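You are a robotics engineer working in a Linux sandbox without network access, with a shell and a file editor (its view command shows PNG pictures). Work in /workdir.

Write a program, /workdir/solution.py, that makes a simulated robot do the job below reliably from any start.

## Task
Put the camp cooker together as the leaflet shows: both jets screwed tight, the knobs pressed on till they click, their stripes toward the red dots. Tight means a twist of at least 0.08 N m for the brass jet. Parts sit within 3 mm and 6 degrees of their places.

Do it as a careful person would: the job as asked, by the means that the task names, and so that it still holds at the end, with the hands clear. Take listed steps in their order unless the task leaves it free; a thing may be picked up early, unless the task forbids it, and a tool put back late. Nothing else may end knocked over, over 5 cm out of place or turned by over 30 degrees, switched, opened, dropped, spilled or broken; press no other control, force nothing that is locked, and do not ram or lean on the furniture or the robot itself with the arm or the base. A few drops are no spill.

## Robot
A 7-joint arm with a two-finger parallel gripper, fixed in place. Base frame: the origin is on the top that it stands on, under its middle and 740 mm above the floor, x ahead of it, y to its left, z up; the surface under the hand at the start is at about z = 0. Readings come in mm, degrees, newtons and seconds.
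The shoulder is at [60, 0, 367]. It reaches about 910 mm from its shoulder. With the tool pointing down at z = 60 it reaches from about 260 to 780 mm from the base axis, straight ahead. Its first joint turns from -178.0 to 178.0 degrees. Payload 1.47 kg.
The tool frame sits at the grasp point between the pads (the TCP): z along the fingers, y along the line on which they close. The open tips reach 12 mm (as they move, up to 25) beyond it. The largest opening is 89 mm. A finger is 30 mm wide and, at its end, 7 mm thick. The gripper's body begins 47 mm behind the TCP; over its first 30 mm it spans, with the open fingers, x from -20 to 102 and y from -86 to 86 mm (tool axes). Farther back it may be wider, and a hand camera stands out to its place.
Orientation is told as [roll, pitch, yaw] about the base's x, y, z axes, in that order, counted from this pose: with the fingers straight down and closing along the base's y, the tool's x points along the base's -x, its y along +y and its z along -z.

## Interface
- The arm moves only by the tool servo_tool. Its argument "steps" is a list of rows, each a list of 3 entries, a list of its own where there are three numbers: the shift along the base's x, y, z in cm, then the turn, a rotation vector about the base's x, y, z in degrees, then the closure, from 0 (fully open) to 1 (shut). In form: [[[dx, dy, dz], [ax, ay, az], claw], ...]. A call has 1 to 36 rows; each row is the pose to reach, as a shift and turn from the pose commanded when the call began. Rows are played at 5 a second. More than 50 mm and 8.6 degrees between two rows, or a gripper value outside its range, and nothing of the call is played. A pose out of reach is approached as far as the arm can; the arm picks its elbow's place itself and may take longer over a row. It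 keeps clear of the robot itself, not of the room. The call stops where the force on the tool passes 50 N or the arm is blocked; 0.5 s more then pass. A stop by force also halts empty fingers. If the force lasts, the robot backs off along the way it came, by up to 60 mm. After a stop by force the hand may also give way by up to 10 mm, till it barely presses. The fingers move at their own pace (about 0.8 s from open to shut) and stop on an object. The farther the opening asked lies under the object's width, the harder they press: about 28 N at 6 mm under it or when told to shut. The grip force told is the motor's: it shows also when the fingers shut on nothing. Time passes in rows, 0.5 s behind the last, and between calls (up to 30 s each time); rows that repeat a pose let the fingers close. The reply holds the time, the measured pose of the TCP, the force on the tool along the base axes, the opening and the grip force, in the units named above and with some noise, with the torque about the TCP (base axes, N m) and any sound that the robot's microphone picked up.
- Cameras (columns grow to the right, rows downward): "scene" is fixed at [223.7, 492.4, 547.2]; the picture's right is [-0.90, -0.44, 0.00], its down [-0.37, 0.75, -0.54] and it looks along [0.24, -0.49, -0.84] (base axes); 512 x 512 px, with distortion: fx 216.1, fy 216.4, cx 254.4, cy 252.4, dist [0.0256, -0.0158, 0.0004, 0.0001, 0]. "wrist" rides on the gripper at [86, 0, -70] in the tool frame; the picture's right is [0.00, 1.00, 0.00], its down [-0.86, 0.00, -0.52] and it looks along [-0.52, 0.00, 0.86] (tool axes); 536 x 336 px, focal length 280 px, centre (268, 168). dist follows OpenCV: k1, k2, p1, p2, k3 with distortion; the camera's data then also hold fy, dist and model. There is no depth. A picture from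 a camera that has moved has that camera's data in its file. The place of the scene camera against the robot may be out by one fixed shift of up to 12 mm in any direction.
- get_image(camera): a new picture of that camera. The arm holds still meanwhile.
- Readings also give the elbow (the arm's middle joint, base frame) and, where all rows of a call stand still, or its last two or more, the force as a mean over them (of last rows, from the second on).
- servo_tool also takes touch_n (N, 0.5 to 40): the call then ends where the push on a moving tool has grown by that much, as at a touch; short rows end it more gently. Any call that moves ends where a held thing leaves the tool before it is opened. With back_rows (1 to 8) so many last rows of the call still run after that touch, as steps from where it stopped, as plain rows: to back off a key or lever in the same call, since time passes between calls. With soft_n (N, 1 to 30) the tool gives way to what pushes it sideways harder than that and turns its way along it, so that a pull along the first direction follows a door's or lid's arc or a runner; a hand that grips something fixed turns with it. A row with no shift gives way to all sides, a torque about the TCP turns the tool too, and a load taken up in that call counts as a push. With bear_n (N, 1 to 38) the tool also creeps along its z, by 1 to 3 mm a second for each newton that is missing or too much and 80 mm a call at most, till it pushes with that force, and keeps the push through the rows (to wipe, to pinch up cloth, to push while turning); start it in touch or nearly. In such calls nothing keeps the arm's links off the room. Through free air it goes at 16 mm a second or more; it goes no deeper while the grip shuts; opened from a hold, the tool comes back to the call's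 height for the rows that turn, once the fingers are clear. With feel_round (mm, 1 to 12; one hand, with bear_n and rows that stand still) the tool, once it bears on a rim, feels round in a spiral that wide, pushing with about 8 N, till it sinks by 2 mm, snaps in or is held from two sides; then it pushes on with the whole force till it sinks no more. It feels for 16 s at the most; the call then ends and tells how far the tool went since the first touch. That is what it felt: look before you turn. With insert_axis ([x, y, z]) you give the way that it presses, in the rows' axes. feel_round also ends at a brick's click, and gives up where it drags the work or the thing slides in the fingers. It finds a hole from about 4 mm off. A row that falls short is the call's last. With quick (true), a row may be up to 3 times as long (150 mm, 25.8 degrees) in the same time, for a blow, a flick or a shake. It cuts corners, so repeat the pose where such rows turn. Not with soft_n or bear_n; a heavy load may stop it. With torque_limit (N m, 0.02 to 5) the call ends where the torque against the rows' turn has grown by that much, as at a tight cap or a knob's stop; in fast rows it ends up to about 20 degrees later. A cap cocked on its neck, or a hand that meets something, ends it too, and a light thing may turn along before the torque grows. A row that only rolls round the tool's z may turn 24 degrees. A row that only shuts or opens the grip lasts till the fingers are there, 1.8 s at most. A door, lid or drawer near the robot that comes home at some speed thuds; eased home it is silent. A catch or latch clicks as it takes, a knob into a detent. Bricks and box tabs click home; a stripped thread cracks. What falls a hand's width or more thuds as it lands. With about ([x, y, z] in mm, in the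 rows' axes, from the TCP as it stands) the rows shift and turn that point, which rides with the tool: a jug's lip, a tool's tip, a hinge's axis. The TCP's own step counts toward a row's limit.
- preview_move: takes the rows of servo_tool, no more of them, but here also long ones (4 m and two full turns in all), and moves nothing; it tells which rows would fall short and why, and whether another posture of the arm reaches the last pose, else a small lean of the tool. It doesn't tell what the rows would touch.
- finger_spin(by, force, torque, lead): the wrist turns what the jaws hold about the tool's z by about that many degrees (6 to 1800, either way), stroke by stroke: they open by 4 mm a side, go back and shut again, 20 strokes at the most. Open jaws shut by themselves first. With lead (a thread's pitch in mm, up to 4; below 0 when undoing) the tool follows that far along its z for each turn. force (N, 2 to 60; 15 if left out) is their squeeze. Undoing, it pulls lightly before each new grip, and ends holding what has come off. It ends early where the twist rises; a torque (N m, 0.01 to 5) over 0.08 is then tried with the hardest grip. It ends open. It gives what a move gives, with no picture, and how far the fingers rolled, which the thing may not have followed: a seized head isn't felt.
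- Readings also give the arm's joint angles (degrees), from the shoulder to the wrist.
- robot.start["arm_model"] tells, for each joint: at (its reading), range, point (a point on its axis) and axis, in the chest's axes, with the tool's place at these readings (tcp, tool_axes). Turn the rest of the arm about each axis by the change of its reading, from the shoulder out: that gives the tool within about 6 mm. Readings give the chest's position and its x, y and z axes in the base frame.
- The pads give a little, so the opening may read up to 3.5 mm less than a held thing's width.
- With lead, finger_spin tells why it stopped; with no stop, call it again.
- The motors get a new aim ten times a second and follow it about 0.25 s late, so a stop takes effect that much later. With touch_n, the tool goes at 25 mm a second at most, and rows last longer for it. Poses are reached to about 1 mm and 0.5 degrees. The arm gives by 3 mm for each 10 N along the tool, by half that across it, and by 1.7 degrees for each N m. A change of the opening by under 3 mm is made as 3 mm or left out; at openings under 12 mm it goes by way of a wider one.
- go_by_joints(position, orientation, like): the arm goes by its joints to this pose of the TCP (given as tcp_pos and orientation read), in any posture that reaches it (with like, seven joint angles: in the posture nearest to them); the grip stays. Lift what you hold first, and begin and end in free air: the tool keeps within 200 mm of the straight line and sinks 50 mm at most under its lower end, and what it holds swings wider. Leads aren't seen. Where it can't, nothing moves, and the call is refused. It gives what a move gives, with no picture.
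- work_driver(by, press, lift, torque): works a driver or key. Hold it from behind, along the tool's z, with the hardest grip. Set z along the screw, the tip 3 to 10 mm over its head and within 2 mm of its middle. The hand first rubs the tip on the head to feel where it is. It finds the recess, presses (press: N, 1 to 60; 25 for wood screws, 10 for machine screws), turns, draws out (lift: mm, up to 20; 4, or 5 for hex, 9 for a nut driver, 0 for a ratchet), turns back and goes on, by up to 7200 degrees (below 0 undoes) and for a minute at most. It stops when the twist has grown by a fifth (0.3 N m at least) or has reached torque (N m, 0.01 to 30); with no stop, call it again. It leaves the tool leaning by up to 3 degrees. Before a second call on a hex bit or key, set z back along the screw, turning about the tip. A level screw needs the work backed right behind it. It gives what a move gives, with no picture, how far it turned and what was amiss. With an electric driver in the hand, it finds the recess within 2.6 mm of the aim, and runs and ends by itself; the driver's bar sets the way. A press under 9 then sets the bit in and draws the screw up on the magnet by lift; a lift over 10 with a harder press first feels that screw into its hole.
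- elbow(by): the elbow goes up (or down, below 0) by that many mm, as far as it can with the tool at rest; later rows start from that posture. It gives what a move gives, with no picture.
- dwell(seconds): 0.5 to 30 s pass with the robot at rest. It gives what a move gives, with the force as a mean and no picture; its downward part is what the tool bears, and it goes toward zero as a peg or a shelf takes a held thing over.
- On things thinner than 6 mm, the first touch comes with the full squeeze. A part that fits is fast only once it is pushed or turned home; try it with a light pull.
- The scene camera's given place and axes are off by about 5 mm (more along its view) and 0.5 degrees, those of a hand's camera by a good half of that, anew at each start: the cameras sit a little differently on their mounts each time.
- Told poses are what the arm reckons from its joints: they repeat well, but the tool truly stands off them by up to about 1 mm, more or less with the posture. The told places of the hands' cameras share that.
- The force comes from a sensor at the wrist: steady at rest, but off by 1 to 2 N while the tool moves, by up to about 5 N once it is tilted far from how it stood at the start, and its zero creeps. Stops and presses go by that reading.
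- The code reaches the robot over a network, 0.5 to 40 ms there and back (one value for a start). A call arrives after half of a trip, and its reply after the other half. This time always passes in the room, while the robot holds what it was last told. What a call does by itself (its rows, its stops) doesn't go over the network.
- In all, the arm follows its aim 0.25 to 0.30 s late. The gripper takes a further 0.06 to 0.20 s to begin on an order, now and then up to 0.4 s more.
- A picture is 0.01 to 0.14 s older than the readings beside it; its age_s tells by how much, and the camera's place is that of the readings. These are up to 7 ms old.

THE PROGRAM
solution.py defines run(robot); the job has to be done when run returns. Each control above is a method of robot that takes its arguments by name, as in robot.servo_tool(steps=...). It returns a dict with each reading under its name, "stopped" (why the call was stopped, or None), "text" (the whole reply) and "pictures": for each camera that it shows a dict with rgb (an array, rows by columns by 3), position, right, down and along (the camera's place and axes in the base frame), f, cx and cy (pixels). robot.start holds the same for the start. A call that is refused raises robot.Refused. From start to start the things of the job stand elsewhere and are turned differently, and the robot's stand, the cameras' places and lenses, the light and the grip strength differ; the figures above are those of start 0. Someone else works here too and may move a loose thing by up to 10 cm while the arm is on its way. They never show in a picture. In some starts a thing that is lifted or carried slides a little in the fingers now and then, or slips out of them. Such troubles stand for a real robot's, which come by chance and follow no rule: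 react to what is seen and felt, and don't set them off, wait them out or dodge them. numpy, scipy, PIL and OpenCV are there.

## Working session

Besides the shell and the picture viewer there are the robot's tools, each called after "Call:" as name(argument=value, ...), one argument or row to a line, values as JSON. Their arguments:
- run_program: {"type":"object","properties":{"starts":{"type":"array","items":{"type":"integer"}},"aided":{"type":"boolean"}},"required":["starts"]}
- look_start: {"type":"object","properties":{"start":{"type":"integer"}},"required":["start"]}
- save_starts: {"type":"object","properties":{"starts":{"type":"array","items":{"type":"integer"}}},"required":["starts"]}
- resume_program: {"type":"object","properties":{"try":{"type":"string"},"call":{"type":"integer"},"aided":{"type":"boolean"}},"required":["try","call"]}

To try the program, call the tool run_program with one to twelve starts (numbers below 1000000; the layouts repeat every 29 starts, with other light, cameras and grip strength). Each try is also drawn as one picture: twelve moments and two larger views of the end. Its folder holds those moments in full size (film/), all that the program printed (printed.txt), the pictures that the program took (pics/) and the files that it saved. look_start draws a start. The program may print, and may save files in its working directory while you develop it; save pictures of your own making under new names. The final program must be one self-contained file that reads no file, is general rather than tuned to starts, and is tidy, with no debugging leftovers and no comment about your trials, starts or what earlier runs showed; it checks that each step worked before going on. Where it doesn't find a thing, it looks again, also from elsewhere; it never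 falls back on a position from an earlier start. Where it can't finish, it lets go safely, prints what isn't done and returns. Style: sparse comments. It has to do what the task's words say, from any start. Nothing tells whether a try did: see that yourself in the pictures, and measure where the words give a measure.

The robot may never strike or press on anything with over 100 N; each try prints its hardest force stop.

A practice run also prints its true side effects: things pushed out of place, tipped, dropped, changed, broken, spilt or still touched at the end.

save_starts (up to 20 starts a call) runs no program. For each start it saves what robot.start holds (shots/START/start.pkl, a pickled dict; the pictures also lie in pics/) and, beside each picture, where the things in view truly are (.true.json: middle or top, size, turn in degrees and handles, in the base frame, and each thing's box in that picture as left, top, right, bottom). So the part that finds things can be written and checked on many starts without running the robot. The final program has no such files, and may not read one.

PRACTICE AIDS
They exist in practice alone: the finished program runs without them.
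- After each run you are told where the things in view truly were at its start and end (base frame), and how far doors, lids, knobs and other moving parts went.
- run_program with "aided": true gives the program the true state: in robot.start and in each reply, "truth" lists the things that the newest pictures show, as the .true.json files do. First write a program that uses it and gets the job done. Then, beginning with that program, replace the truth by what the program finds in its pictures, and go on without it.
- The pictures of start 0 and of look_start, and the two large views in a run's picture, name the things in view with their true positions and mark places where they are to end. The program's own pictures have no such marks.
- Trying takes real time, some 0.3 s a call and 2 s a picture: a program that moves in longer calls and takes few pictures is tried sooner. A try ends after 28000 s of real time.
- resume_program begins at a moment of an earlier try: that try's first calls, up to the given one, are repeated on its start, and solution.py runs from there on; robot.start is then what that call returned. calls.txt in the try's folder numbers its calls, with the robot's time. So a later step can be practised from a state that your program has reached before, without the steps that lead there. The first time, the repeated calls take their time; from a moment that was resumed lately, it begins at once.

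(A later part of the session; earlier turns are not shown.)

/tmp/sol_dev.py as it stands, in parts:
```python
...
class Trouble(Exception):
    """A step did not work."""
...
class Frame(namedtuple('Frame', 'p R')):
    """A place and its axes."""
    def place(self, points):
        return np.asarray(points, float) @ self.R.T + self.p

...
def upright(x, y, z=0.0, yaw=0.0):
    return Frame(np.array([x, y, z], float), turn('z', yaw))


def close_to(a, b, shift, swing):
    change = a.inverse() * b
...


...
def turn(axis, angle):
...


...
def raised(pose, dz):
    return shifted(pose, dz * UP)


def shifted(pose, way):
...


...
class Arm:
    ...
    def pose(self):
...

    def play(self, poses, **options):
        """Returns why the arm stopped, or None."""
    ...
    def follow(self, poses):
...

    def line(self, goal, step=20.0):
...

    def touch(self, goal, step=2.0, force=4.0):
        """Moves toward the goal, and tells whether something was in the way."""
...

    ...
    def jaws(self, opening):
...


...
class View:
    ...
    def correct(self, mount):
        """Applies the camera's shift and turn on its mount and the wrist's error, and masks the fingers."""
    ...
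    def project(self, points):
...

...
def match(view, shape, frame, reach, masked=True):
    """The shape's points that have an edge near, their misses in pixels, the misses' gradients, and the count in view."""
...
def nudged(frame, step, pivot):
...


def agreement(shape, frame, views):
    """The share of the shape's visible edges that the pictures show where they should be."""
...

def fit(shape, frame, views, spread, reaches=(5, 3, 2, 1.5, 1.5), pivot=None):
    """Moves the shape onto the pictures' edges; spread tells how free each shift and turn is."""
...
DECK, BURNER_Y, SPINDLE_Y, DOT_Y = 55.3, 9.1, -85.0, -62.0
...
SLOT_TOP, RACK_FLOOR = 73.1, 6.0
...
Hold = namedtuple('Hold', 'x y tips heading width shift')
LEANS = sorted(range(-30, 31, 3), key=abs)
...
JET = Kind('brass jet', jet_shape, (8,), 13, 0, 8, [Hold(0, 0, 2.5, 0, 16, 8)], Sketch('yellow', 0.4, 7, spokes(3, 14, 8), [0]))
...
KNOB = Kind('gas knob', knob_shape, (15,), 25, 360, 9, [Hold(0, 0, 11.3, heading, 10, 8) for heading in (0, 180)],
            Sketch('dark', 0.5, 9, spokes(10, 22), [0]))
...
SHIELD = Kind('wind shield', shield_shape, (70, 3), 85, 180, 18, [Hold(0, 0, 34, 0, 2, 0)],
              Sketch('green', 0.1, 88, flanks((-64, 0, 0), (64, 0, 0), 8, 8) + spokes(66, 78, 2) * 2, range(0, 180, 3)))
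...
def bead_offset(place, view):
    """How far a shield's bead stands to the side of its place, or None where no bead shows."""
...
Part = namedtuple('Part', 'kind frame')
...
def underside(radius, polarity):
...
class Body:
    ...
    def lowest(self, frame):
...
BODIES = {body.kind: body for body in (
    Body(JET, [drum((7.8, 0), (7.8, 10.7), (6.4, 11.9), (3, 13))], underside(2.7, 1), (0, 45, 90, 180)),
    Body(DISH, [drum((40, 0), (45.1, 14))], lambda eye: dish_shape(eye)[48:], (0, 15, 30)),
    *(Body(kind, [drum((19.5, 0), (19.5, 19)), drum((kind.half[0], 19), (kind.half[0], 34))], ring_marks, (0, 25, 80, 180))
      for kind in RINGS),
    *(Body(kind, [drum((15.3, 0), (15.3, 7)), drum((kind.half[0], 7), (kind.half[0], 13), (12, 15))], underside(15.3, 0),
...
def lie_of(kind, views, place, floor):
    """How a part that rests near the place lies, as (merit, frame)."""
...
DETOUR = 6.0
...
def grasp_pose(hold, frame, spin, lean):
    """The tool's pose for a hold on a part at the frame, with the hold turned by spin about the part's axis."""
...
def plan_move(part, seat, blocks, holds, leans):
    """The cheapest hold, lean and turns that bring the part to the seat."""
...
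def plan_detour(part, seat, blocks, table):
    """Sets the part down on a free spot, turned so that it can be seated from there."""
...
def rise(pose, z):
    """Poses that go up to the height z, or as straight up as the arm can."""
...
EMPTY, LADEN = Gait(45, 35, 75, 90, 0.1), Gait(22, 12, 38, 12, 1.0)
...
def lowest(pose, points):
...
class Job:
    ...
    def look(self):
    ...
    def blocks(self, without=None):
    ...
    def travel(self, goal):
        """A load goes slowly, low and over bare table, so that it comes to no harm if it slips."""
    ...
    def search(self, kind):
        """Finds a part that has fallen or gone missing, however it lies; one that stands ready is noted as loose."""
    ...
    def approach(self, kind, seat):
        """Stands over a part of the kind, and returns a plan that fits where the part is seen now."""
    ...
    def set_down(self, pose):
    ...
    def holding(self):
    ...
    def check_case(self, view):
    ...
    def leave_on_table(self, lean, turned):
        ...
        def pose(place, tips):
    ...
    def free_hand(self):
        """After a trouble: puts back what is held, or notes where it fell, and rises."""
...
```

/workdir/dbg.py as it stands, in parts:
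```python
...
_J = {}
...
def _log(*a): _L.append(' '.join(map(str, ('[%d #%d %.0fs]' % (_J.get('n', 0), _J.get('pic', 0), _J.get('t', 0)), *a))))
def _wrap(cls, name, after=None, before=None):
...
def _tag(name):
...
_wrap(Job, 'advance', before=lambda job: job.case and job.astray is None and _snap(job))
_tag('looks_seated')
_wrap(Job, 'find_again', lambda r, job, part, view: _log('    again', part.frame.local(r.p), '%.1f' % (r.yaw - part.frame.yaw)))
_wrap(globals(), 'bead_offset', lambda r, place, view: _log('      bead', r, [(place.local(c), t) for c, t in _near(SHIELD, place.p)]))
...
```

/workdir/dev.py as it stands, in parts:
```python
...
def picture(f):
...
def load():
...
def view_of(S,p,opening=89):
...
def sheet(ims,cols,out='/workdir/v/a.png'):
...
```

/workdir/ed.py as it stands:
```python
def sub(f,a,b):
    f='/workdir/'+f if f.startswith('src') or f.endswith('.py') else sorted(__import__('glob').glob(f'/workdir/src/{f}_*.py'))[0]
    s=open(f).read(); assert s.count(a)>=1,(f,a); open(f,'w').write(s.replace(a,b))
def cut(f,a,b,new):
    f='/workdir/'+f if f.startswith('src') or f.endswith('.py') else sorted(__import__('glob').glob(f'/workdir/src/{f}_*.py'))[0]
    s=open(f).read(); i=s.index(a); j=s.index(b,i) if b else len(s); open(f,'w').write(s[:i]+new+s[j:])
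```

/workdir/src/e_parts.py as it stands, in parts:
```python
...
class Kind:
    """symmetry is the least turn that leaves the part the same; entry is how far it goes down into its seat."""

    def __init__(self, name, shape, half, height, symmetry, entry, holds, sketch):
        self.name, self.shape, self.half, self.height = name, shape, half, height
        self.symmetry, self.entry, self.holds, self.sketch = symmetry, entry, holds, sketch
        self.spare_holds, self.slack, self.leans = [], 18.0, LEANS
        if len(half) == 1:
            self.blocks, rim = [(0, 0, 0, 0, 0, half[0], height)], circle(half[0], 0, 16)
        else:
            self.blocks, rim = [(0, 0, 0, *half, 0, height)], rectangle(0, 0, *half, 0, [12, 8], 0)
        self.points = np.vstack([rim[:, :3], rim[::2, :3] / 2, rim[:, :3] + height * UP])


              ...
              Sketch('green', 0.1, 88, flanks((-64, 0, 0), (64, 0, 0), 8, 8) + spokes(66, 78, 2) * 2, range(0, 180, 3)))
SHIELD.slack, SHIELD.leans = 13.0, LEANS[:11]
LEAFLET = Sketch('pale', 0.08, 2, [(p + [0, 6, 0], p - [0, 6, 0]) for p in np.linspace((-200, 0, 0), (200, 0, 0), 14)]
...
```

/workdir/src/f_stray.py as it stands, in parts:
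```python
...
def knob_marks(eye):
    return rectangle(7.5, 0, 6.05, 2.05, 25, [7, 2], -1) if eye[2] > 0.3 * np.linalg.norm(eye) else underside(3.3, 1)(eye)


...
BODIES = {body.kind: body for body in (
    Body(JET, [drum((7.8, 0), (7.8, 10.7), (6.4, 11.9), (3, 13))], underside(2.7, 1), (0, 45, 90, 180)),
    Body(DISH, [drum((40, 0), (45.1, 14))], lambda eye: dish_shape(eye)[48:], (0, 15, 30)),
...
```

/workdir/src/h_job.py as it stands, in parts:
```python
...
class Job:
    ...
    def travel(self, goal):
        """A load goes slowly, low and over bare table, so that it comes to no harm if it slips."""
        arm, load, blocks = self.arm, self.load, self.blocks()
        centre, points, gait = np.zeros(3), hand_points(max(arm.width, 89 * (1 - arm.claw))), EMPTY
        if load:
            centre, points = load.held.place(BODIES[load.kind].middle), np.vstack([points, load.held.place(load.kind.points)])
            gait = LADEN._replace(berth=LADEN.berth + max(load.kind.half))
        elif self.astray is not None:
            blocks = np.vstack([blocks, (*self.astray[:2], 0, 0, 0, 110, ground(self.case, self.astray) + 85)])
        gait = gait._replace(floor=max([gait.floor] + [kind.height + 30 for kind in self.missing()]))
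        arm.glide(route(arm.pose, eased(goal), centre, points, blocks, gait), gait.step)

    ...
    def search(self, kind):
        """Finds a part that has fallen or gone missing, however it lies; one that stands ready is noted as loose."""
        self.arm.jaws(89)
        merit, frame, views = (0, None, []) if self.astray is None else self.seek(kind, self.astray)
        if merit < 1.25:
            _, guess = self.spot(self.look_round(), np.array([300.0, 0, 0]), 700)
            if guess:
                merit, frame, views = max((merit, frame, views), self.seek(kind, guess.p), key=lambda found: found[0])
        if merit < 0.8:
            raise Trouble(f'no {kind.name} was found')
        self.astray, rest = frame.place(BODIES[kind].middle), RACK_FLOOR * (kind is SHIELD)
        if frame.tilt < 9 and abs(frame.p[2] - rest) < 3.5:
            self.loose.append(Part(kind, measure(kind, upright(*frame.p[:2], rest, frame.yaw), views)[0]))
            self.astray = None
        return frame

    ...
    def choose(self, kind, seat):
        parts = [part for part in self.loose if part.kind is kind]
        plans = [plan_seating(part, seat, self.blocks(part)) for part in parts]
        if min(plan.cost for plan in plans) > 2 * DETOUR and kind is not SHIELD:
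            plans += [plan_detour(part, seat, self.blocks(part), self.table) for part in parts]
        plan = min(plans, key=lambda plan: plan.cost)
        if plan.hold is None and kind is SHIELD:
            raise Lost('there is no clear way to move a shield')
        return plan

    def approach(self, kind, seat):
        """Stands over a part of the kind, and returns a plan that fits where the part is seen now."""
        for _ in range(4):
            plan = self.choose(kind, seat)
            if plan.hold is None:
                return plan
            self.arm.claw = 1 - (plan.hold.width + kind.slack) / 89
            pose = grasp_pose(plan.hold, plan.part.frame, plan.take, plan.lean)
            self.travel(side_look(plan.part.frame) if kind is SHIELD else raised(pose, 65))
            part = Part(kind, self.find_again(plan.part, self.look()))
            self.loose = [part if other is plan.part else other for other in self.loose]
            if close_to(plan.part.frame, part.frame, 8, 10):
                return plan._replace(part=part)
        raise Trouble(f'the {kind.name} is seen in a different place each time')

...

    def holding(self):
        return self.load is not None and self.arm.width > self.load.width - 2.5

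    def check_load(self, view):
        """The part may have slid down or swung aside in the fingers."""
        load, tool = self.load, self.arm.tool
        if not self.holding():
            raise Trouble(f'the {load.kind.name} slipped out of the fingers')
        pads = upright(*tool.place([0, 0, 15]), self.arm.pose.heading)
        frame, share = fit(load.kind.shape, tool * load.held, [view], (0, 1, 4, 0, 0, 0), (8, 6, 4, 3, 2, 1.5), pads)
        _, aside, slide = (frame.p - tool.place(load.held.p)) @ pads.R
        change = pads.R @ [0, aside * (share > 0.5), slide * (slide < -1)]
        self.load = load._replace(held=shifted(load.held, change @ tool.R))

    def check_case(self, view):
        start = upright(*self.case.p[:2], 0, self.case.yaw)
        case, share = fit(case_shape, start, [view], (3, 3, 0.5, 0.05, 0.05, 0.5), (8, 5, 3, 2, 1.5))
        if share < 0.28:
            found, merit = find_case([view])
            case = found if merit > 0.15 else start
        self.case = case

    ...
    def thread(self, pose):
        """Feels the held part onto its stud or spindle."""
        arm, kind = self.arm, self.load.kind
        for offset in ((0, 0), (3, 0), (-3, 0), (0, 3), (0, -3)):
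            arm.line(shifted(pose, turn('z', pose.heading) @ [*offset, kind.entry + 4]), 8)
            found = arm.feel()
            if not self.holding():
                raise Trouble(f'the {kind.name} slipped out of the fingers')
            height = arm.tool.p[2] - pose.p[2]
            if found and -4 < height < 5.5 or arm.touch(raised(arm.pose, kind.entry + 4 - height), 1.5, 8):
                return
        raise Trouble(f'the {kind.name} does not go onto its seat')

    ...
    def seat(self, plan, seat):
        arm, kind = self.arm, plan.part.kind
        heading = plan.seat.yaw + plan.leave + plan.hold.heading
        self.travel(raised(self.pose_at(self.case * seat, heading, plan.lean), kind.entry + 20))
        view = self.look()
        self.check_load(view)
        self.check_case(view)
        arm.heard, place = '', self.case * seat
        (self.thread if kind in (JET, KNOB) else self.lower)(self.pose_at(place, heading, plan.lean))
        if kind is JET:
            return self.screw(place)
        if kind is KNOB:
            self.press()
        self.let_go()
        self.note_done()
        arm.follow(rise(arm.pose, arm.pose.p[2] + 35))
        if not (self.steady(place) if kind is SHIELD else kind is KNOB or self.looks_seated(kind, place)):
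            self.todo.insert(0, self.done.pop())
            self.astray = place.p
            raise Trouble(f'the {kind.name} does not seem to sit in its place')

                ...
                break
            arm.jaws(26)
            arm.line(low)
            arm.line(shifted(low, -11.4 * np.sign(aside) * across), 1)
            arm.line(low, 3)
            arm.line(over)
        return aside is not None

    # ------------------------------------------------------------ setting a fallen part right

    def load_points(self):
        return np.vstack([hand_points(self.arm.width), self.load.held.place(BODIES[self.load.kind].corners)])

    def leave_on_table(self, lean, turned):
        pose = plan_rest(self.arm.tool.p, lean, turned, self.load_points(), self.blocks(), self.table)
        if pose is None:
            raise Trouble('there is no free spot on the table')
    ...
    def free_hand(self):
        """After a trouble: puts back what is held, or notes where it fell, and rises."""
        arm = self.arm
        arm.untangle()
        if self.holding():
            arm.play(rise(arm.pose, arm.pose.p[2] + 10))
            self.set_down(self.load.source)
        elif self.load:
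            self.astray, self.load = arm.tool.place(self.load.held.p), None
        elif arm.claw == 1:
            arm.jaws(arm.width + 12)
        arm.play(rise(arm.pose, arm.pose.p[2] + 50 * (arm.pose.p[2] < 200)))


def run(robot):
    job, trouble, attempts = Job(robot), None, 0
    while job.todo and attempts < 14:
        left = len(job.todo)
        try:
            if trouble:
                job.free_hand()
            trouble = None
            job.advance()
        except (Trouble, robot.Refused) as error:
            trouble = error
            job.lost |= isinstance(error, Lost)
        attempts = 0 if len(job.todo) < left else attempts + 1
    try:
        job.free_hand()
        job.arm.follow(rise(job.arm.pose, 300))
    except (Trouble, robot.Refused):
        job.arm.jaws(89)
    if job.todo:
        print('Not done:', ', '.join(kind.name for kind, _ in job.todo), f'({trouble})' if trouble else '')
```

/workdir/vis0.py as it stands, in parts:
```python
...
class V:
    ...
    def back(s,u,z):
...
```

```bash
cd /workdir && ./py <<'E'
import dev,pickle,numpy as np,cv2,json,glob,re,os
S=dev.load(); globals().update({k:v for k,v in S.items() if not k.startswith('__')})
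D=json.load(open('runs/055_start42/snap.json')); print([(k,v['done']) for k,v in D.items()][-8:])
d=list(D.values())[-1]
F=lambda f:Frame(np.array(f[0]),np.array(f[1]))
for n,f in d['loose']: print(n,F(f).p,F(f).yaw)
print([F(f).p for f in d['rack']])
E
python3 show.py 2 1.0 "055_start42:#82,#90,#99,#101"
```

```text
[('599', 13), ('631', 13), ('632', 13), ('664', 13), ('665', 13), ('697', 13), ('698', 13), ('730', 13)]
wind shield [310.13 499.56   6.  ] 64.61653454275282
wind shield [343.4  483.95   6.  ] 62.6967770663728
[array([403.95, 446.95,   6.  ]), array([364.  , 459.91,   6.  ]), array([323.82, 472.99,   6.  ]), array([284.1 , 486.24,   6.  ]), array([310.07, 499.39,   6.  ]), array([343.5 , 483.99,   6.  ]), array([310.46, 499.37,   6.  ]), array([343.69, 484.09,   6.  ]), array([310.45, 499.64,   6.  ]), array([343.42, 483.93,   6.  ]), array([310.21, 499.73,   6.  ]), array([343.57, 484.06,   6.  ]), array([310.13, 499.56,   6.  ]), array([343.4 , 483.95,   6.  ])]
```

View /workdir/v/a.png

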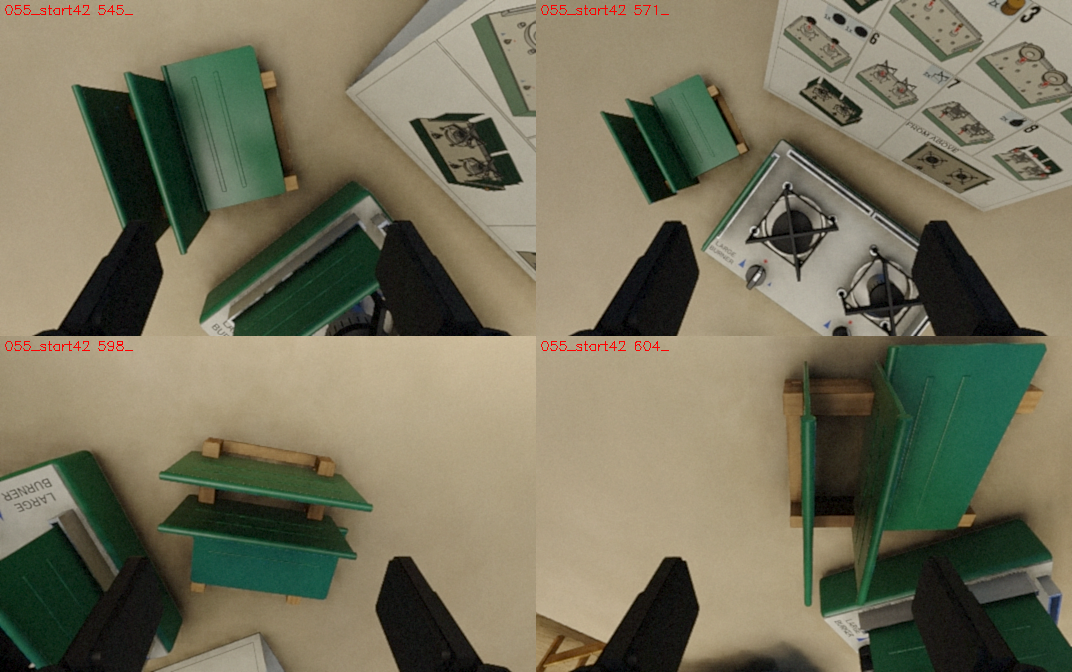

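```bash
cd /workdir && grep -n "TROUBLE\|SEEK\|REGRIP\|spin\|felt\|JET" runs/055_start30/log.txt | cut -c1-170 | head -50; ./py <<'E'
import dev,pickle,numpy as np,cv2,json,glob,re,os
S=dev.load(); globals().update({k:v for k,v in S.items() if not k.startswith('__')})
d=json.load(open('runs/055_start30/snap.json')); m=np.array(list(d.values())[-1]['mount'])
fs=sorted(glob.glob('runs/055_start30/pics/*wrist.png'),key=lambda f:int(os.path.basename(f).split('_')[0]))
ims=[]
for k,p in ((29,(271,-182,8)),(33,(364,-389,7)),(44,(153,-286,7))):
    for f in fs[k-3:k+1]:
        v=dev.view_of(S,dev.picture(f)); v.correct(m); u=v.project(np.array(p,float)).astype(int)
        im=dev.picture(f)['rgb'][max(u[1]-28,0):u[1]+28,max(u[0]-28,0):u[0]+28,::-1]
        ims.append(cv2.resize(im,(280,280),interpolation=cv2.INTER_CUBIC))
dev.sheet(ims,4)
E
```

```text
2:[46 #14 62s] BRASS JET [ 310.3 -297.4] cost 2 lean 0  r388 b-49 t0 r356 b23 t0
8:[61 #17 104s]     felt [-0.2 -0.4  3.6]
9:[64 #17 155s] spin [387.5, 139.6, 101.8] None 720.0 6 [0.06, 0.0, 0.01] 24.8
10:[67 #17 213s] spin [387.4, 139.4, 99.5] the twist at the wrist rose to the torque asked for 706.0 7 [0.05, 0.0, 0.01] 24.8
11:[69 #17 215s] BRASS JET [ 160.3 -167. ] cost 11 lean 9 detour r193 b-58 t-1 r298 b-72 t0
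16:[85 #19 240s] BRASS JET [ 152.4 -285.9] cost 2 lean 0  r300 b-72 t0 r281 b-2 t-4
21:[94 #21 252s] TROUBLE stopped in row 15: the held thing left the tool; the commanded pose is now the measured one
22:[126 #29 311s] SEEK brass jet 1.91 [ 270.7 -183.5    7.8] tilt 94 [(array([ 271., -181.,    8.]), 87)]
23:[126 #29 311s] REGRIP cost 18 [ 271.  -181.2   29.5] tw -56 15 -> -50.0 0
26:[158 #33 370s] SEEK brass jet 1.97 [ 364.1 -389.8    8.1] tilt 2 [(array([ 364., -389.,    7.]), 180)]
27:[158 #33 370s] BRASS JET [ 363.8 -389.6] cost 2 lean 0  r494 b-52 t2 r281 b-2 t-4
33:[175 #36 413s]     felt [ 9.   2.2 -0.3]
34:[178 #36 464s] spin [351.5, -16.4, 103.1] None 720.0 6 [0.05, 0.03, 0.01] 24.0
35:[181 #36 514s] spin [349.7, -20.6, 103.3] None 720.0 6 [0.1, 0.0, 0.0] 24.0
36:[184 #36 564s] STOP FORCE  1, the hardest at 50 N finger_spin the force on the tool passed its limit at 50 N (the readings are from  [336.6, -18.2, 111.0] [0.0, -4.8, 
37:[184 #36 564s] spin [336.6, -18.2, 111.0] the force on the tool passed its limit at 50 N (the readings 690.0 5 [0.05, 0.06, -0.01] 0.0
38:[187 #36 608s] spin [340.1, -13.4, 101.1] None 720.0 5 [0.02, -0.03, 0.0] 24.0
39:[190 #36 658s] spin [340.9, -12.5, 100.1] None 720.0 5 [0.03, 0.03, 0.01] 24.0
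40:[190 #36 658s] TROUBLE the jet does not get tight
41:[207 #40 690s] SEEK brass jet 1.88 [350.7  -9.5  78. ] tilt 3 [(array([350.,  -9.,  76.]), 180)]
42:[207 #40 690s] REGRIP cost 0 [350.7  -9.6  98.9] tw 12 0 -> -1.0341970776135763 0
45:[240 #44 752s] SEEK brass jet 1.93 [ 152.  -286.6    8.3] tilt 2 [(array([ 153., -286.,    7.]), 180)]
46:[240 #44 752s] BRASS JET [ 151.9 -286.5] cost 1 lean 0  r300 b-72 t2 r281 b-2 t-3
52:[260 #47 808s]     felt [10.6 -2.6 -0.4]
53:[263 #47 862s] spin [352.4, -13.9, 102.3] the grip shut on nothing 690.0 5 [0.01, 0.06, -0.01] 0.0
54:[266 #47 866s] spin [352.2, -13.5, 101.6] the jaws are shut, and hold nothing 0.0 0 [0.0, 0.05, -0.02] 0.0
55:[269 #47 871s] spin [351.3, -12.2, 101.7] the jaws are shut, and hold nothing 0.0 0 [0.04, 0.05, -0.01] 0.0
56:[272 #47 875s] spin [351.0, -10.3, 101.4] the jaws are shut, and hold nothing 0.0 0 [0.03, 0.07, -0.01] 0.0
57:[275 #47 880s] spin [350.9, -10.1, 101.9] the jaws are shut, and hold nothing 0.0 0 [0.07, 0.05, -0.03] 0.0
58:[275 #47 880s] TROUBLE the jet does not get tight
59:[294 #51 910s] SEEK brass jet 1.96 [365.8 -21.5  63.6] tilt 90 [(array([365., -22.,  63.]), 87)]
60:[294 #51 910s] REGRIP cost 26 [366.3 -21.6  86. ] tw -8 -20 -> 35.0 -110
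63:[328 #55 986s] SEEK brass jet 1.95 [ 165.5 -282.8    6.6] tilt 0 [(array([ 166., -282.,    7.]), 0)]
64:[328 #55 986s] BRASS JET [ 165.5 -282.8] cost 1 lean 0  r301 b-69 t0 r281 b-2 t-4
70:[347 #58 1020s]     felt [0.1 0.3 0.9]
71:[350 #58 1070s] spin [340.3, -13.6, 100.9] None 720.0 6 [0.11, 0.02, -0.02] 24.4
72:[353 #58 1128s] spin [341.2, -14.2, 100.9] the twist at the wrist rose to the torque asked for 692.0 7 [0.14, 0.02, -0.01] 24.4
127:[505 #84 1352s] TROUBLE stopped in row 4: the held thing left the tool; the commanded pose is now the measured one
128:[519 #88 1378s] SEEK pan support 1.73 [ 62.3 331.1  31. ] tilt 0 [(array([ 63., 330.,  31.]), 0)]
152:[581 #99 1485s]     felt [-0.4 -0.6 -1.6]
165:[615 #104 1541s]     felt [ 0.3 -0.2 -0.9]
```

View /workdir/v/a.png

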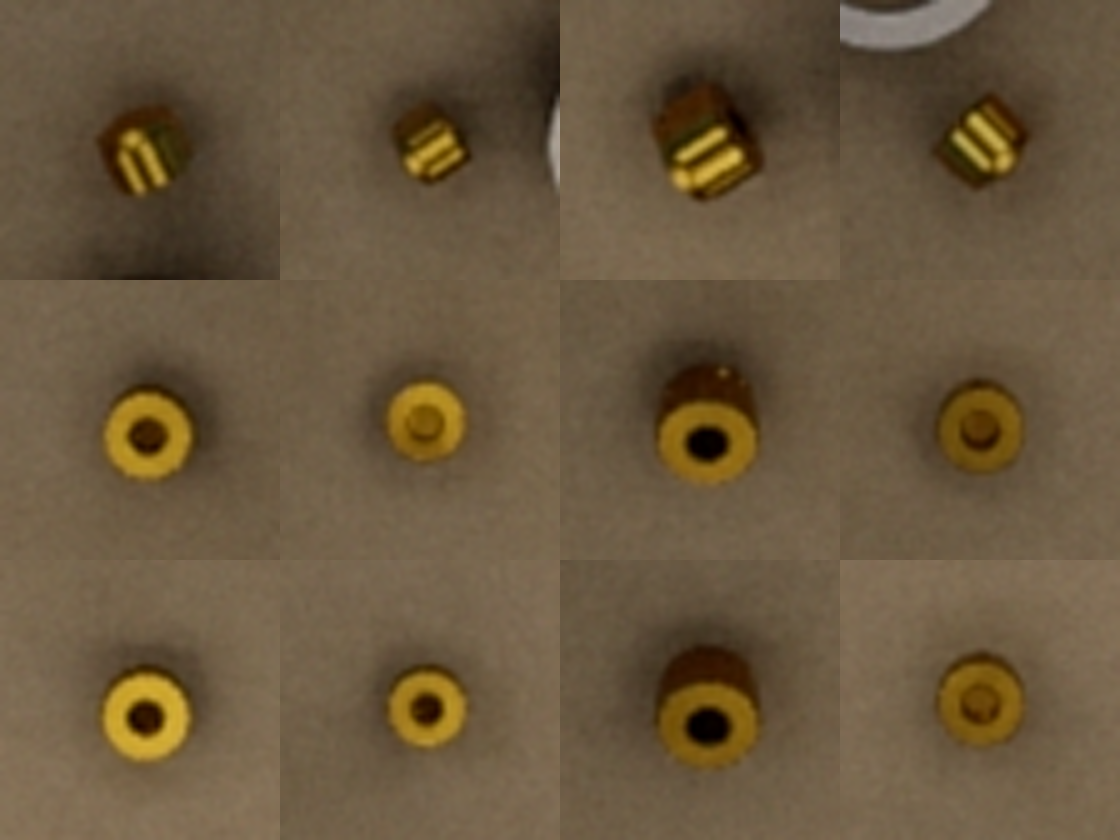

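```bash
cd /workdir && cat > t_jet.py <<'E'
import dev,pickle,numpy as np,cv2,json,glob,re,os,sys
S=dev.load(); globals().update({k:v for k,v in S.items() if not k.startswith('__')})
def cases():
    for run in sorted(glob.glob('runs/0[45]*')):
        if not os.path.exists(run+'/log.txt') or not os.path.exists(run+'/snap.json'): continue
        d=json.load(open(run+'/snap.json'))
        if not d: continue
        m=np.array(list(d.values())[-1]['mount'])
        fs=sorted(glob.glob(run+'/pics/*wrist.png'),key=lambda f:int(os.path.basename(f).split('_')[0]))
        if not fs: continue
        off=0 if os.path.basename(fs[0]).startswith('000') else 1
        for l in open(run+'/log.txt'):
            g=re.search(r'#(\d+) .*SEEK brass jet (\S+) \[(.*?)\] tilt (\d+) \[\(array\(\[(.*?)\]\), (\d+)',l)
            if g:
                k=int(g.group(1))-off; vs=[dev.view_of(S,dev.picture(f)) for f in fs[k-3:k+1]]
                for v in vs: v.correct(m)
                yield run[5:],vs,np.array(g.group(3).split(),float),int(g.group(4)),np.array(g.group(5).split(','),float),int(g.group(6))
if __name__=='__main__':
  body=BODIES[JET]
  for run,vs,p,tilt,tp,tt in cases():
    fl=0 if tp[2]<20 else DECK
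    merit,fr=lie_of(JET,vs,np.array([*tp[:2],fl]),fl)
    mid=fr._replace(p=fr.place(body.middle)); flip=nudged(fr,np.array([0,0,0,180,0,0.]),mid)
    out=[]
    for f in (fr,flip):
        f,sh=fit(body.shape,f,vs,(3,3,3,10,10,0),(3,2,2,1.5),f._replace(p=f.place(body.middle)))
        ms=[match(v,body.marks,f,1.5) for v in vs]
        out.append('tilt %3.0f share %.2f marks %s z %.1f'%(f.tilt,sh,['%d/%d'%((np.abs(m[1])<.9).sum(),m[3]) for m in ms],body.lowest(f)-fl))
    print(run,'true',tt,'%.2f'%merit,' | '.join(out))
E
python3 t_jet.py
```

```text
041_start1 true 0 1.96 tilt   2 share 0.96 marks ['0/0', '0/0', '0/0', '0/0'] z 0.3 | tilt 178 share 0.65 marks ['1/16', '0/16', '0/16', '0/16'] z -1.8
041_start8 true 0 1.84 tilt   2 share 0.86 marks ['0/0', '0/0', '0/0', '0/0'] z 0.6 | tilt 178 share 0.59 marks ['1/16', '0/16', '0/16', '0/16'] z -1.4
048_start2 true 87 1.94 tilt  88 share 0.95 marks ['0/0', '0/0', '0/0', '0/0'] z 0.4 | tilt  94 share 0.84 marks ['0/0', '0/0', '0/0', '0/0'] z 0.2
048_start2 true 0 1.96 tilt   3 share 0.98 marks ['0/0', '0/0', '0/0', '0/0'] z -0.2 | tilt 177 share 0.64 marks ['0/16', '0/16', '0/16', '0/16'] z -2.1
048_start2 true 87 1.94 tilt  90 share 0.95 marks ['0/0', '0/0', '0/0', '0/0'] z 0.1 | tilt  94 share 0.88 marks ['0/0', '0/0', '0/0', '0/0'] z -0.2
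048_start2 true 0 1.94 tilt   3 share 0.95 marks ['0/0', '0/0', '0/0', '0/0'] z -0.1 | tilt 176 share 0.62 marks ['0/16', '0/16', '0/16', '0/16'] z -2.1
048_start9 true 0 1.96 tilt   1 share 0.98 marks ['0/0', '0/0', '0/0', '0/0'] z -0.2 | tilt 179 share 0.67 marks ['1/16', '0/16', '2/16', '0/16'] z -2.4
048_start9 true 87 1.95 tilt  88 share 0.94 marks ['0/0', '0/0', '13/16', '0/0'] z 1.2 | tilt  95 share 0.88 marks ['0/0', '0/0', '0/0', '0/0'] z 0.2
048_start9 true 0 1.97 tilt   1 share 0.97 marks ['0/0', '0/0', '0/0', '0/0'] z 0.5 | tilt 178 share 0.68 marks ['3/16', '0/16', '2/16', '0/16'] z -1.8
055_start30 true 87 1.91 tilt  94 share 0.92 marks ['0/0', '0/0', '0/0', '0/0'] z -0.1 | tilt  85 share 0.82 marks ['0/0', '0/0', '0/0', '0/0'] z 0.3
055_start30 true 180 1.97 tilt   3 share 0.96 marks ['0/0', '0/0', '0/0', '0/0'] z 1.3 | tilt 175 share 0.81 marks ['9/16', '7/16', '9/16', '6/16'] z -0.4
055_start30 true 180 1.88 tilt   3 share 0.90 marks ['0/0', '0/0', '0/0', '0/0'] z 15.8 | tilt 175 share 0.72 marks ['7/16', '6/16', '8/16', '6/16'] z 14.3
055_start30 true 180 1.94 tilt   2 share 0.94 marks ['0/0', '0/0', '0/0', '0/0'] z 1.6 | tilt 178 share 0.79 marks ['10/16', '12/16', '9/16', '1/16'] z -0.3
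055_start30 true 87 1.96 tilt  90 share 0.92 marks ['0/0', '0/0', '13/16', '0/0'] z 0.6 | tilt  92 share 0.95 marks ['0/0', '0/0', '0/0', '0/0'] z -0.7
055_start30 true 0 1.95 tilt   0 share 0.94 marks ['0/0', '0/0', '0/0', '0/0'] z 0.1 | tilt 179 share 0.62 marks ['0/16', '0/16', '0/16', '0/16'] z -2.2
```

```bash
cd /workdir && cat t_stray.py | head -50; ./py <<'E'
from t_jet import *
body=BODIES[JET]
for run,vs,p,tilt,tp,tt in cases():
    if tt!=180: continue
    fl=0 if tp[2]<20 else 69
    f0=Frame(np.array([*tp[:2],fl+13.]),turn('x',180))
    for r in (2.5,2.7,2.9,3.1,3.3):
      for pol in (1,0):
        body.marks=underside(r,pol)
        f,sh=fit(body.shape,f0,vs,(3,3,3,10,10,0),(5,4,3,2,2,1.5),f0._replace(p=f0.place(body.middle)))
        ms=[match(v,body.marks,f,1.5) for v in vs]
        print(r,pol,'tilt %3.0f share %.2f outline %.2f marks %s z %.1f'%(f.tilt,sh,agreement(body.outline,f,vs),['%d/%d'%((np.abs(m[1])<.9).sum(),m[3]) for m in ms],body.lowest(f)-fl))
E
```

```text
import drops,dev,cv2,time,sys,numpy as np,pickle
from drops import *
from multiprocessing import Pool
D=load()
def one(i):
    d=D[i]; k=d['kind']; t=d['truth']; t0=time.process_time(); body=BODIES[k]
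    known=d['loose']+d['done']
    m,f=find_stray(k,d['views'],d['at'].p,210,d['case'],known,upright(0,0))
    s='%2d %-17s %.2f | err %s tilt %.0f/%d low %.1f %.0fs'%(i,k.name,m,(f.place(body.middle)-t['centre']).round(),f.tilt,t['tilt'],body.lowest(f),time.process_time()-t0)
    return s,(f.p,f.R)
ids=globals().get("ids") or range(len(D))
cv2.setNumThreads(0)
with Pool(2) as P: out=P.map(one,ids,1)
ims=[]
for i,(s,f) in zip(ids,out):
    print(s); d=D[i]; f=Frame(*f)
    for v in d['views'][1:3]: ims.append(crop(v,d['truth']['centre'],max(d['kind'].half)*1.3+10,[(BODIES[d['kind']].shape,f)],size=130)); cv2.putText(ims[-1],str(i),(3,13),0,.5,(0,0,255))
dev.sheet(ims,10)
2.5 1 tilt 177 share 0.74 outline 0.98 marks ['6/16', '2/16', '8/16', '0/16'] z -0.6
2.5 0 tilt 177 share 0.78 outline 0.97 marks ['7/16', '8/16', '8/16', '3/16'] z -0.6
2.7 1 tilt 178 share 0.76 outline 0.98 marks ['8/16', '3/16', '9/16', '0/16'] z -0.6
2.7 0 tilt 175 share 0.83 outline 0.95 marks ['9/16', '12/16', '10/16', '7/16'] z -0.4
2.9 1 tilt 179 share 0.82 outline 0.98 marks ['11/16', '4/16', '13/16', '5/16'] z -0.5
2.9 0 tilt 178 share 0.85 outline 0.95 marks ['10/16', '11/16', '13/16', '7/16'] z -0.2
3.1 1 tilt 178 share 0.90 outline 0.97 marks ['15/16', '7/16', '16/16', '11/16'] z -0.5
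3.1 0 tilt 177 share 0.91 outline 0.96 marks ['14/16', '12/16', '16/16', '9/16'] z -0.2
3.3 1 tilt 179 share 0.93 outline 0.95 marks ['16/16', '12/16', '16/16', '12/16'] z -0.3
3.3 0 tilt 179 share 0.92 outline 0.96 marks ['16/16', '10/16', '16/16', '12/16'] z -0.2
2.5 1 tilt 175 share 0.69 outline 0.88 marks ['6/16', '2/16', '5/16', '7/16'] z -0.1
2.5 0 tilt 175 share 0.73 outline 0.87 marks ['7/16', '8/16', '7/16', '7/16'] z -0.2
2.7 1 tilt 176 share 0.71 outline 0.87 marks ['7/16', '2/16', '9/16', '7/16'] z -0.2
2.7 0 tilt 175 share 0.74 outline 0.86 marks ['8/16', '6/16', '11/16', '8/16'] z -0.1
2.9 1 tilt 177 share 0.80 outline 0.90 marks ['7/16', '9/16', '14/16', '8/16'] z -0.1
2.9 0 tilt 177 share 0.82 outline 0.92 marks ['7/16', '10/16', '15/16', '8/16'] z -0.1
3.1 1 tilt 178 share 0.82 outline 0.88 marks ['8/16', '10/16', '16/16', '11/16'] z 0.0
3.1 0 tilt 178 share 0.86 outline 0.91 marks ['8/16', '13/16', '16/16', '13/16'] z 0.1
3.3 1 tilt 179 share 0.92 outline 0.91 marks ['12/16', '16/16', '16/16', '16/16'] z 0.0
3.3 0 tilt 179 share 0.91 outline 0.88 marks ['13/16', '16/16', '16/16', '16/16'] z 0.1
2.5 1 tilt 177 share 0.74 outline 0.95 marks ['7/16', '8/16', '6/16', '0/16'] z -0.5
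2.5 0 tilt 177 share 0.78 outline 0.91 marks ['9/16', '9/16', '7/16', '8/16'] z -0.5
2.7 1 tilt 178 share 0.79 outline 0.95 marks ['10/16', '12/16', '9/16', '0/16'] z -0.6
2.7 0 tilt 177 share 0.84 outline 0.93 marks ['10/16', '12/16', '9/16', '11/16'] z -0.3
2.9 1 tilt 178 share 0.84 outline 0.94 marks ['15/16', '15/16', '11/16', '0/16'] z -0.6
2.9 0 tilt 179 share 0.83 outline 0.92 marks ['15/16', '16/16', '11/16', '0/16'] z -0.5
3.1 1 tilt 179 share 0.91 outline 0.92 marks ['16/16', '16/16', '16/16', '9/16'] z -0.3
3.1 0 tilt 179 share 0.91 outline 0.92 marks ['16/16', '16/16', '16/16', '8/16'] z -0.2
3.3 1 tilt 179 share 0.93 outline 0.91 marks ['16/16', '16/16', '16/16', '13/16'] z -0.1
3.3 0 tilt 179 share 0.93 outline 0.92 marks ['16/16', '16/16', '16/16', '12/16'] z -0.2
```

```bash
cd /workdir && ./py <<'E'
from ed import *
sub('src/f_stray.py',"underside(2.7, 1)","underside(3.3, 1)")
sub('e','''    """symmetry is the least turn that leaves the part the same; entry is how far it goes down into its seat."""''',
'''    """symmetry is the least turn that leaves the part the same; entry is how far it goes down into its seat;
    sag is how far it can slide down in the fingers and still be held."""''')
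sub('e',"self.spare_holds, self.slack, self.leans = [], 18.0, LEANS","self.spare_holds, self.slack, self.sag, self.leans = [], 18.0, 0.0, LEANS")
sub('e',"SHIELD.slack, SHIELD.leans = 13.0, LEANS[:11]","SHIELD.spare_holds, SHIELD.slack, SHIELD.sag, SHIELD.leans = [Hold(0, 0, 60, 0, 6, 0)], 13.0, 38.0, LEANS[:11]")
sub('h',"gait = LADEN._replace(berth=LADEN.berth + max(load.kind.half))","gait = LADEN._replace(over=LADEN.over + load.kind.sag, berth=LADEN.berth + max(load.kind.half))")
sub('h',"""        self.astray, rest = frame.place(BODIES[kind].middle), RACK_FLOOR * (kind is SHIELD)
        if frame.tilt < 9 and abs(frame.p[2] - rest) < 3.5:""","""        racked = kind is SHIELD and any(np.linalg.norm(frame.p - slot.p) < 45 for slot in self.rack)
        self.astray, rest = frame.place(BODIES[kind].middle), RACK_FLOOR * racked
        if frame.tilt < 9 and abs(frame.p[2] - rest) < 3.5:""")
cut('h',"        if min(plan.cost for plan in plans) > 2 * DETOUR","    def approach(",'''        if kind is SHIELD and all(plan.hold is None for plan in plans):
            plans = [plan_move(part, seat, self.blocks(part), kind.spare_holds, kind.leans) for part in parts]
        elif kind is not SHIELD and min(plan.cost for plan in plans) > 2 * DETOUR:
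            plans += [plan_detour(part, seat, self.blocks(part), self.table) for part in parts]
        return min(plans, key=lambda plan: plan.cost)

''')
cut('h',"    def holding(self):","    def check_case(",'''    def holding(self):
        return self.load is not None and self.arm.width > max(self.load.width - 2.5, 0.8)

    def check_load(self, view):
        """The part may have slid down or swung aside in the fingers; a shield that is caught by its bead spreads them."""
        load, tool = self.load, self.arm.tool
        if not self.holding():
            raise Trouble(f'the {load.kind.name} slipped out of the fingers')
        pads = upright(*tool.place([0, 0, 15]), self.arm.pose.heading)
        slides = [0] if load.kind is not SHIELD else range(12, 42, 4) if self.arm.width > load.width + 1.5 else (0, 5, 10)
        fits = [fit(load.kind.shape, raised(tool * load.held, -slide), [view], (0, 1, 4, 0, 0, 0), (8, 6, 4, 3, 2, 1.5), pads)
                for slide in slides]
        frame, share = max(fits, key=lambda found: found[1] + 0.004 * found[0].p[2])
        if load.kind is SHIELD and share < 0.3:
            raise Trouble('the wind shield hangs askew')
        _, aside, slide = (frame.p - tool.place(load.held.p)) @ pads.R
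        change = pads.R @ [0, aside * (share > 0.5), slide * (slide < -1)]
        self.load = load._replace(held=shifted(load.held, change @ tool.R))

''')
sub('h',"""            height = arm.tool.p[2] - pose.p[2]
            if found and -4 < height < 5.5 or arm.touch(raised(arm.pose, kind.entry + 4 - height), 1.5, 8):""",
"""            aside, height = np.linalg.norm((arm.tool.p - pose.p)[:2]), arm.tool.p[2] - pose.p[2]
            if found and aside < 5.5 and -4 < height < 5.5 or arm.touch(raised(arm.pose, kind.entry + 4 - height), 1.5, 8):""")
sub('h',"plan.lean), kind.entry + 20))","plan.lean), kind.entry + kind.sag + 20))")
cut('h',"        if not (self.steady(place)","    # ------------------------------------------------------------ setting a fallen",'''        if kind is not KNOB and not self.looks_seated(kind, place, self.look()):
            self.todo.insert(0, self.done.pop())
            self.astray = place.p
            raise Trouble(f'the {kind.name} does not seem to sit in its place')

    @staticmethod
    def looks_seated(kind, place, view):
        if kind is SHIELD:
            return bead_offset(place, view) is not None
        frame, share = fit(kind.shape, place, [view], (3, 3, 0, 0, 0, 4 * bool(kind.symmetry)), (8, 5, 3, 2, 1.5))
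        return share > 0.4 and close_to(place, frame, 2.7, 5)

    def steady(self, seat):
        """Where a shield has tipped to one side of its slot, a finger eases its bead back."""
        arm, place, opening = self.arm, self.case * seat, 28
        plan = plan_move(Part(SHIELD, place), place, self.blocks(), [Hold(0, 0, 75, 0, opening - SHIELD.slack, 0)], SHIELD.leans)
        if plan.hold is None:
            return
        over = raised(grasp_pose(plan.hold, place, plan.take, plan.lean), 50)
        arm.claw = 1 - opening / 89
        self.travel(over)
        view, push, side = self.look(), 7.8, 0
        self.check_case(view)
        place = self.case * seat
        low = grasp_pose(plan.hold, place, plan.take, plan.lean)
        for _ in range(5):
            aside = bead_offset(place, view)
            if aside is None or abs(aside) < 4:
                return
            push, side = push + 0.8 * side * np.sign(aside), np.sign(aside)
            arm.line(raised(low, 15))
            if not arm.touch(low, 4):
                arm.line(shifted(low, (aside - side * (opening / 2 - 3 + push)) * place.R[:, 1]), 1)
                arm.line(low, 3)
            arm.line(over)
            view = self.look()

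''')
cut('h',"        if self.holding():\n            arm.play(rise(arm.pose, arm.pose.p[2] + 10))","        elif self.load:",'''        if self.holding() and self.load.kind is SHIELD and np.linalg.norm(arm.tool.p - self.load.source.p) > 30:
            self.leave_on_table(0.0, 0.0)
        elif self.holding():
            arm.play(rise(arm.pose, arm.pose.p[2] + 10))
            self.set_down(self.load.source)
''')
sub('h','''"""After a trouble: puts back what is held, or notes where it fell, and rises."""''','''"""After a trouble: puts down what is held, or notes where it fell, and rises."""''')
sub('h',"""        job.free_hand()
        job.arm.follow(rise(job.arm.pose, 300))
    except (Trouble, robot.Refused):
        job.arm.jaws(89)
""","""        job.free_hand()
        for seat in [seat for kind, seat in job.done if kind is SHIELD]:
            job.steady(seat)
    except (Trouble, robot.Refused):
        job.arm.jaws(job.arm.width + 15)
    job.arm.play(rise(job.arm.pose, 300))
""")
cut('dbg.py',"_tag('looks_seated')","_wrap(Job, 'find_again'",'''_ls = Job.looks_seated
def _ls2(kind, place, view):
    _J['fit'] = 'looks_seated'; r = _ls(kind, place, view); _J['fit'] = None
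    return r
Job.looks_seated = staticmethod(_ls2)
''')
E
cat >> drill2.py <<'E'
_SLIDE = {}
_grip = Job.grip
def _slid(job, plan):
    _grip(job, plan); k = len(job.done)
    if k in _SLIDE:
        s, arm = _SLIDE.pop(k), job.arm; top = arm.pose
        arm.line(raised(top, -26), 6); arm.jaws(16); arm.line(raised(top, s - 26), 6); arm.jaws(0); arm.play([arm.pose]); _log('LEANS slid', s, arm.width)
        arm.line(raised(top, max(0, s - 26)), 6)
Job.grip = _slid
_cl = Job.check_load
def _cl2(job, view):
    before = job.load.held; _cl(job, view); _log('LEANS check', (job.load.held.p - before.p), job.arm.width)
Job.check_load = _cl2
E
(cat drill2.py verdict.py; echo "_SLIDE.update({12:8,13:16,14:25,15:35}); _J['lines']=20") > /tmp/y.py; ./resume.sh 049_start40 12 /tmp/y.py
```

```text
call 355
```

Call:
resume_program(
  try="049_start40",
  call=355,
  aided=true,
)

```text
start 40: the program ran to its end; ended at 1064 s after 185 calls; force stops 0; side effects: none; picture: runs/058_start40/film.png
truly, at the start (base frame, mm): cooker case middle [298.0, 158.0, 39.0], turned -89.0 degrees; drip dish middle [132.0, 657.0, 7.0], turned 61.0 degrees; large burner ring middle [61.0, -251.0, 17.0], turned 175.0 degrees; large burner cap middle [176.0, -350.0, 8.0], turned 95.0 degrees; pan support middle [175.0, 496.0, 31.0], turned 124.0 degrees; drip dish middle [291.0, -162.0, 7.0], turned -63.0 degrees; small burner ring middle [561.0, -155.0, 17.0], turned 88.0 degrees; small burner cap middle [175.0, -200.0, 8.0], turned -39.0 degrees; pan support middle [436.0, -340.0, 31.0], turned 57.0 degrees; wind shield middle [291.0, 426.0, 49.0], turned -87.0 degrees; wind shield middle [333.0, 428.0, 49.0], turned -87.0 degrees; wind shield middle [375.0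, 430.0, 49.0], turned -87.0 degrees; wind shield middle [417.0, 432.0, 49.0], turned -87.0 degrees; brass jet middle [476.0, -128.0, 7.0], turned 133.0 degrees; gas knob middle [479.0, 116.0, 13.0], turned -47.0 degrees; brass jet middle [443.0, 16.0, 7.0], turned 93.0 degrees
truly, at the end (base frame, mm): cooker case middle [297.0, 159.0, 39.0], turned -89.0 degrees; drip dish middle [309.0, 246.0, 62.0], turned -10.0 degrees; large burner ring middle [309.0, 246.0, 74.0], turned -55.0 degrees; large burner cap middle [309.0, 247.0, 93.0], turned -155.0 degrees; pan support middle [311.0, 85.0, 86.0], turned 91.0 degrees; drip dish middle [311.0, 86.0, 62.0], turned -12.0 degrees; small burner ring middle [310.0, 86.0, 74.0], turned 75.0 degrees; small burner cap middle [310.0, 86.0, 93.0], turned 44.0 degrees; pan support middle [308.0, 246.0, 86.0], turned 91.0 degrees; wind shield middle [302.0, 327.0, 98.0], turned -179.0 degrees; wind shield middle [394.0, 91.0, 98.0], turned -89.0 degrees; wind shield middle [308.0, 4.0, 98.0], turned -179.0 degrees; wind shield middle [391.0, 243.0, 98.0], turned -89.0 degrees; gas knob middle [216.0, 84.0, 70.0], turned -89.0 degrees; gas knob middle [214.0, 244.0, 70.0], turned -89.0 degrees; cooker leaflet middle [624.0, 133.0, 133.0], turned -89.0 degrees
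tilts [2, 1, 2, 2]
VERDICT all right
[374 #2 786s] LEANS slid 8 2.0
[377 #3 793s] LEANS check [0. 0. 0.] 2.0
[413 #6 854s] LEANS slid 16 5.2
[416 #7 861s] LEANS check [-0.   0.4 16.6] 5.2
[438 #10 900s] LEANS slid 25 5.6
[442 #11 908s] LEANS check [ 0.  -0.1 27.9] 5.6
[467 #14 951s] LEANS slid 35 5.6
[471 #15 961s] LEANS check [-0.   0.5 35.9] 5.6
END 1064.3 todo []
```

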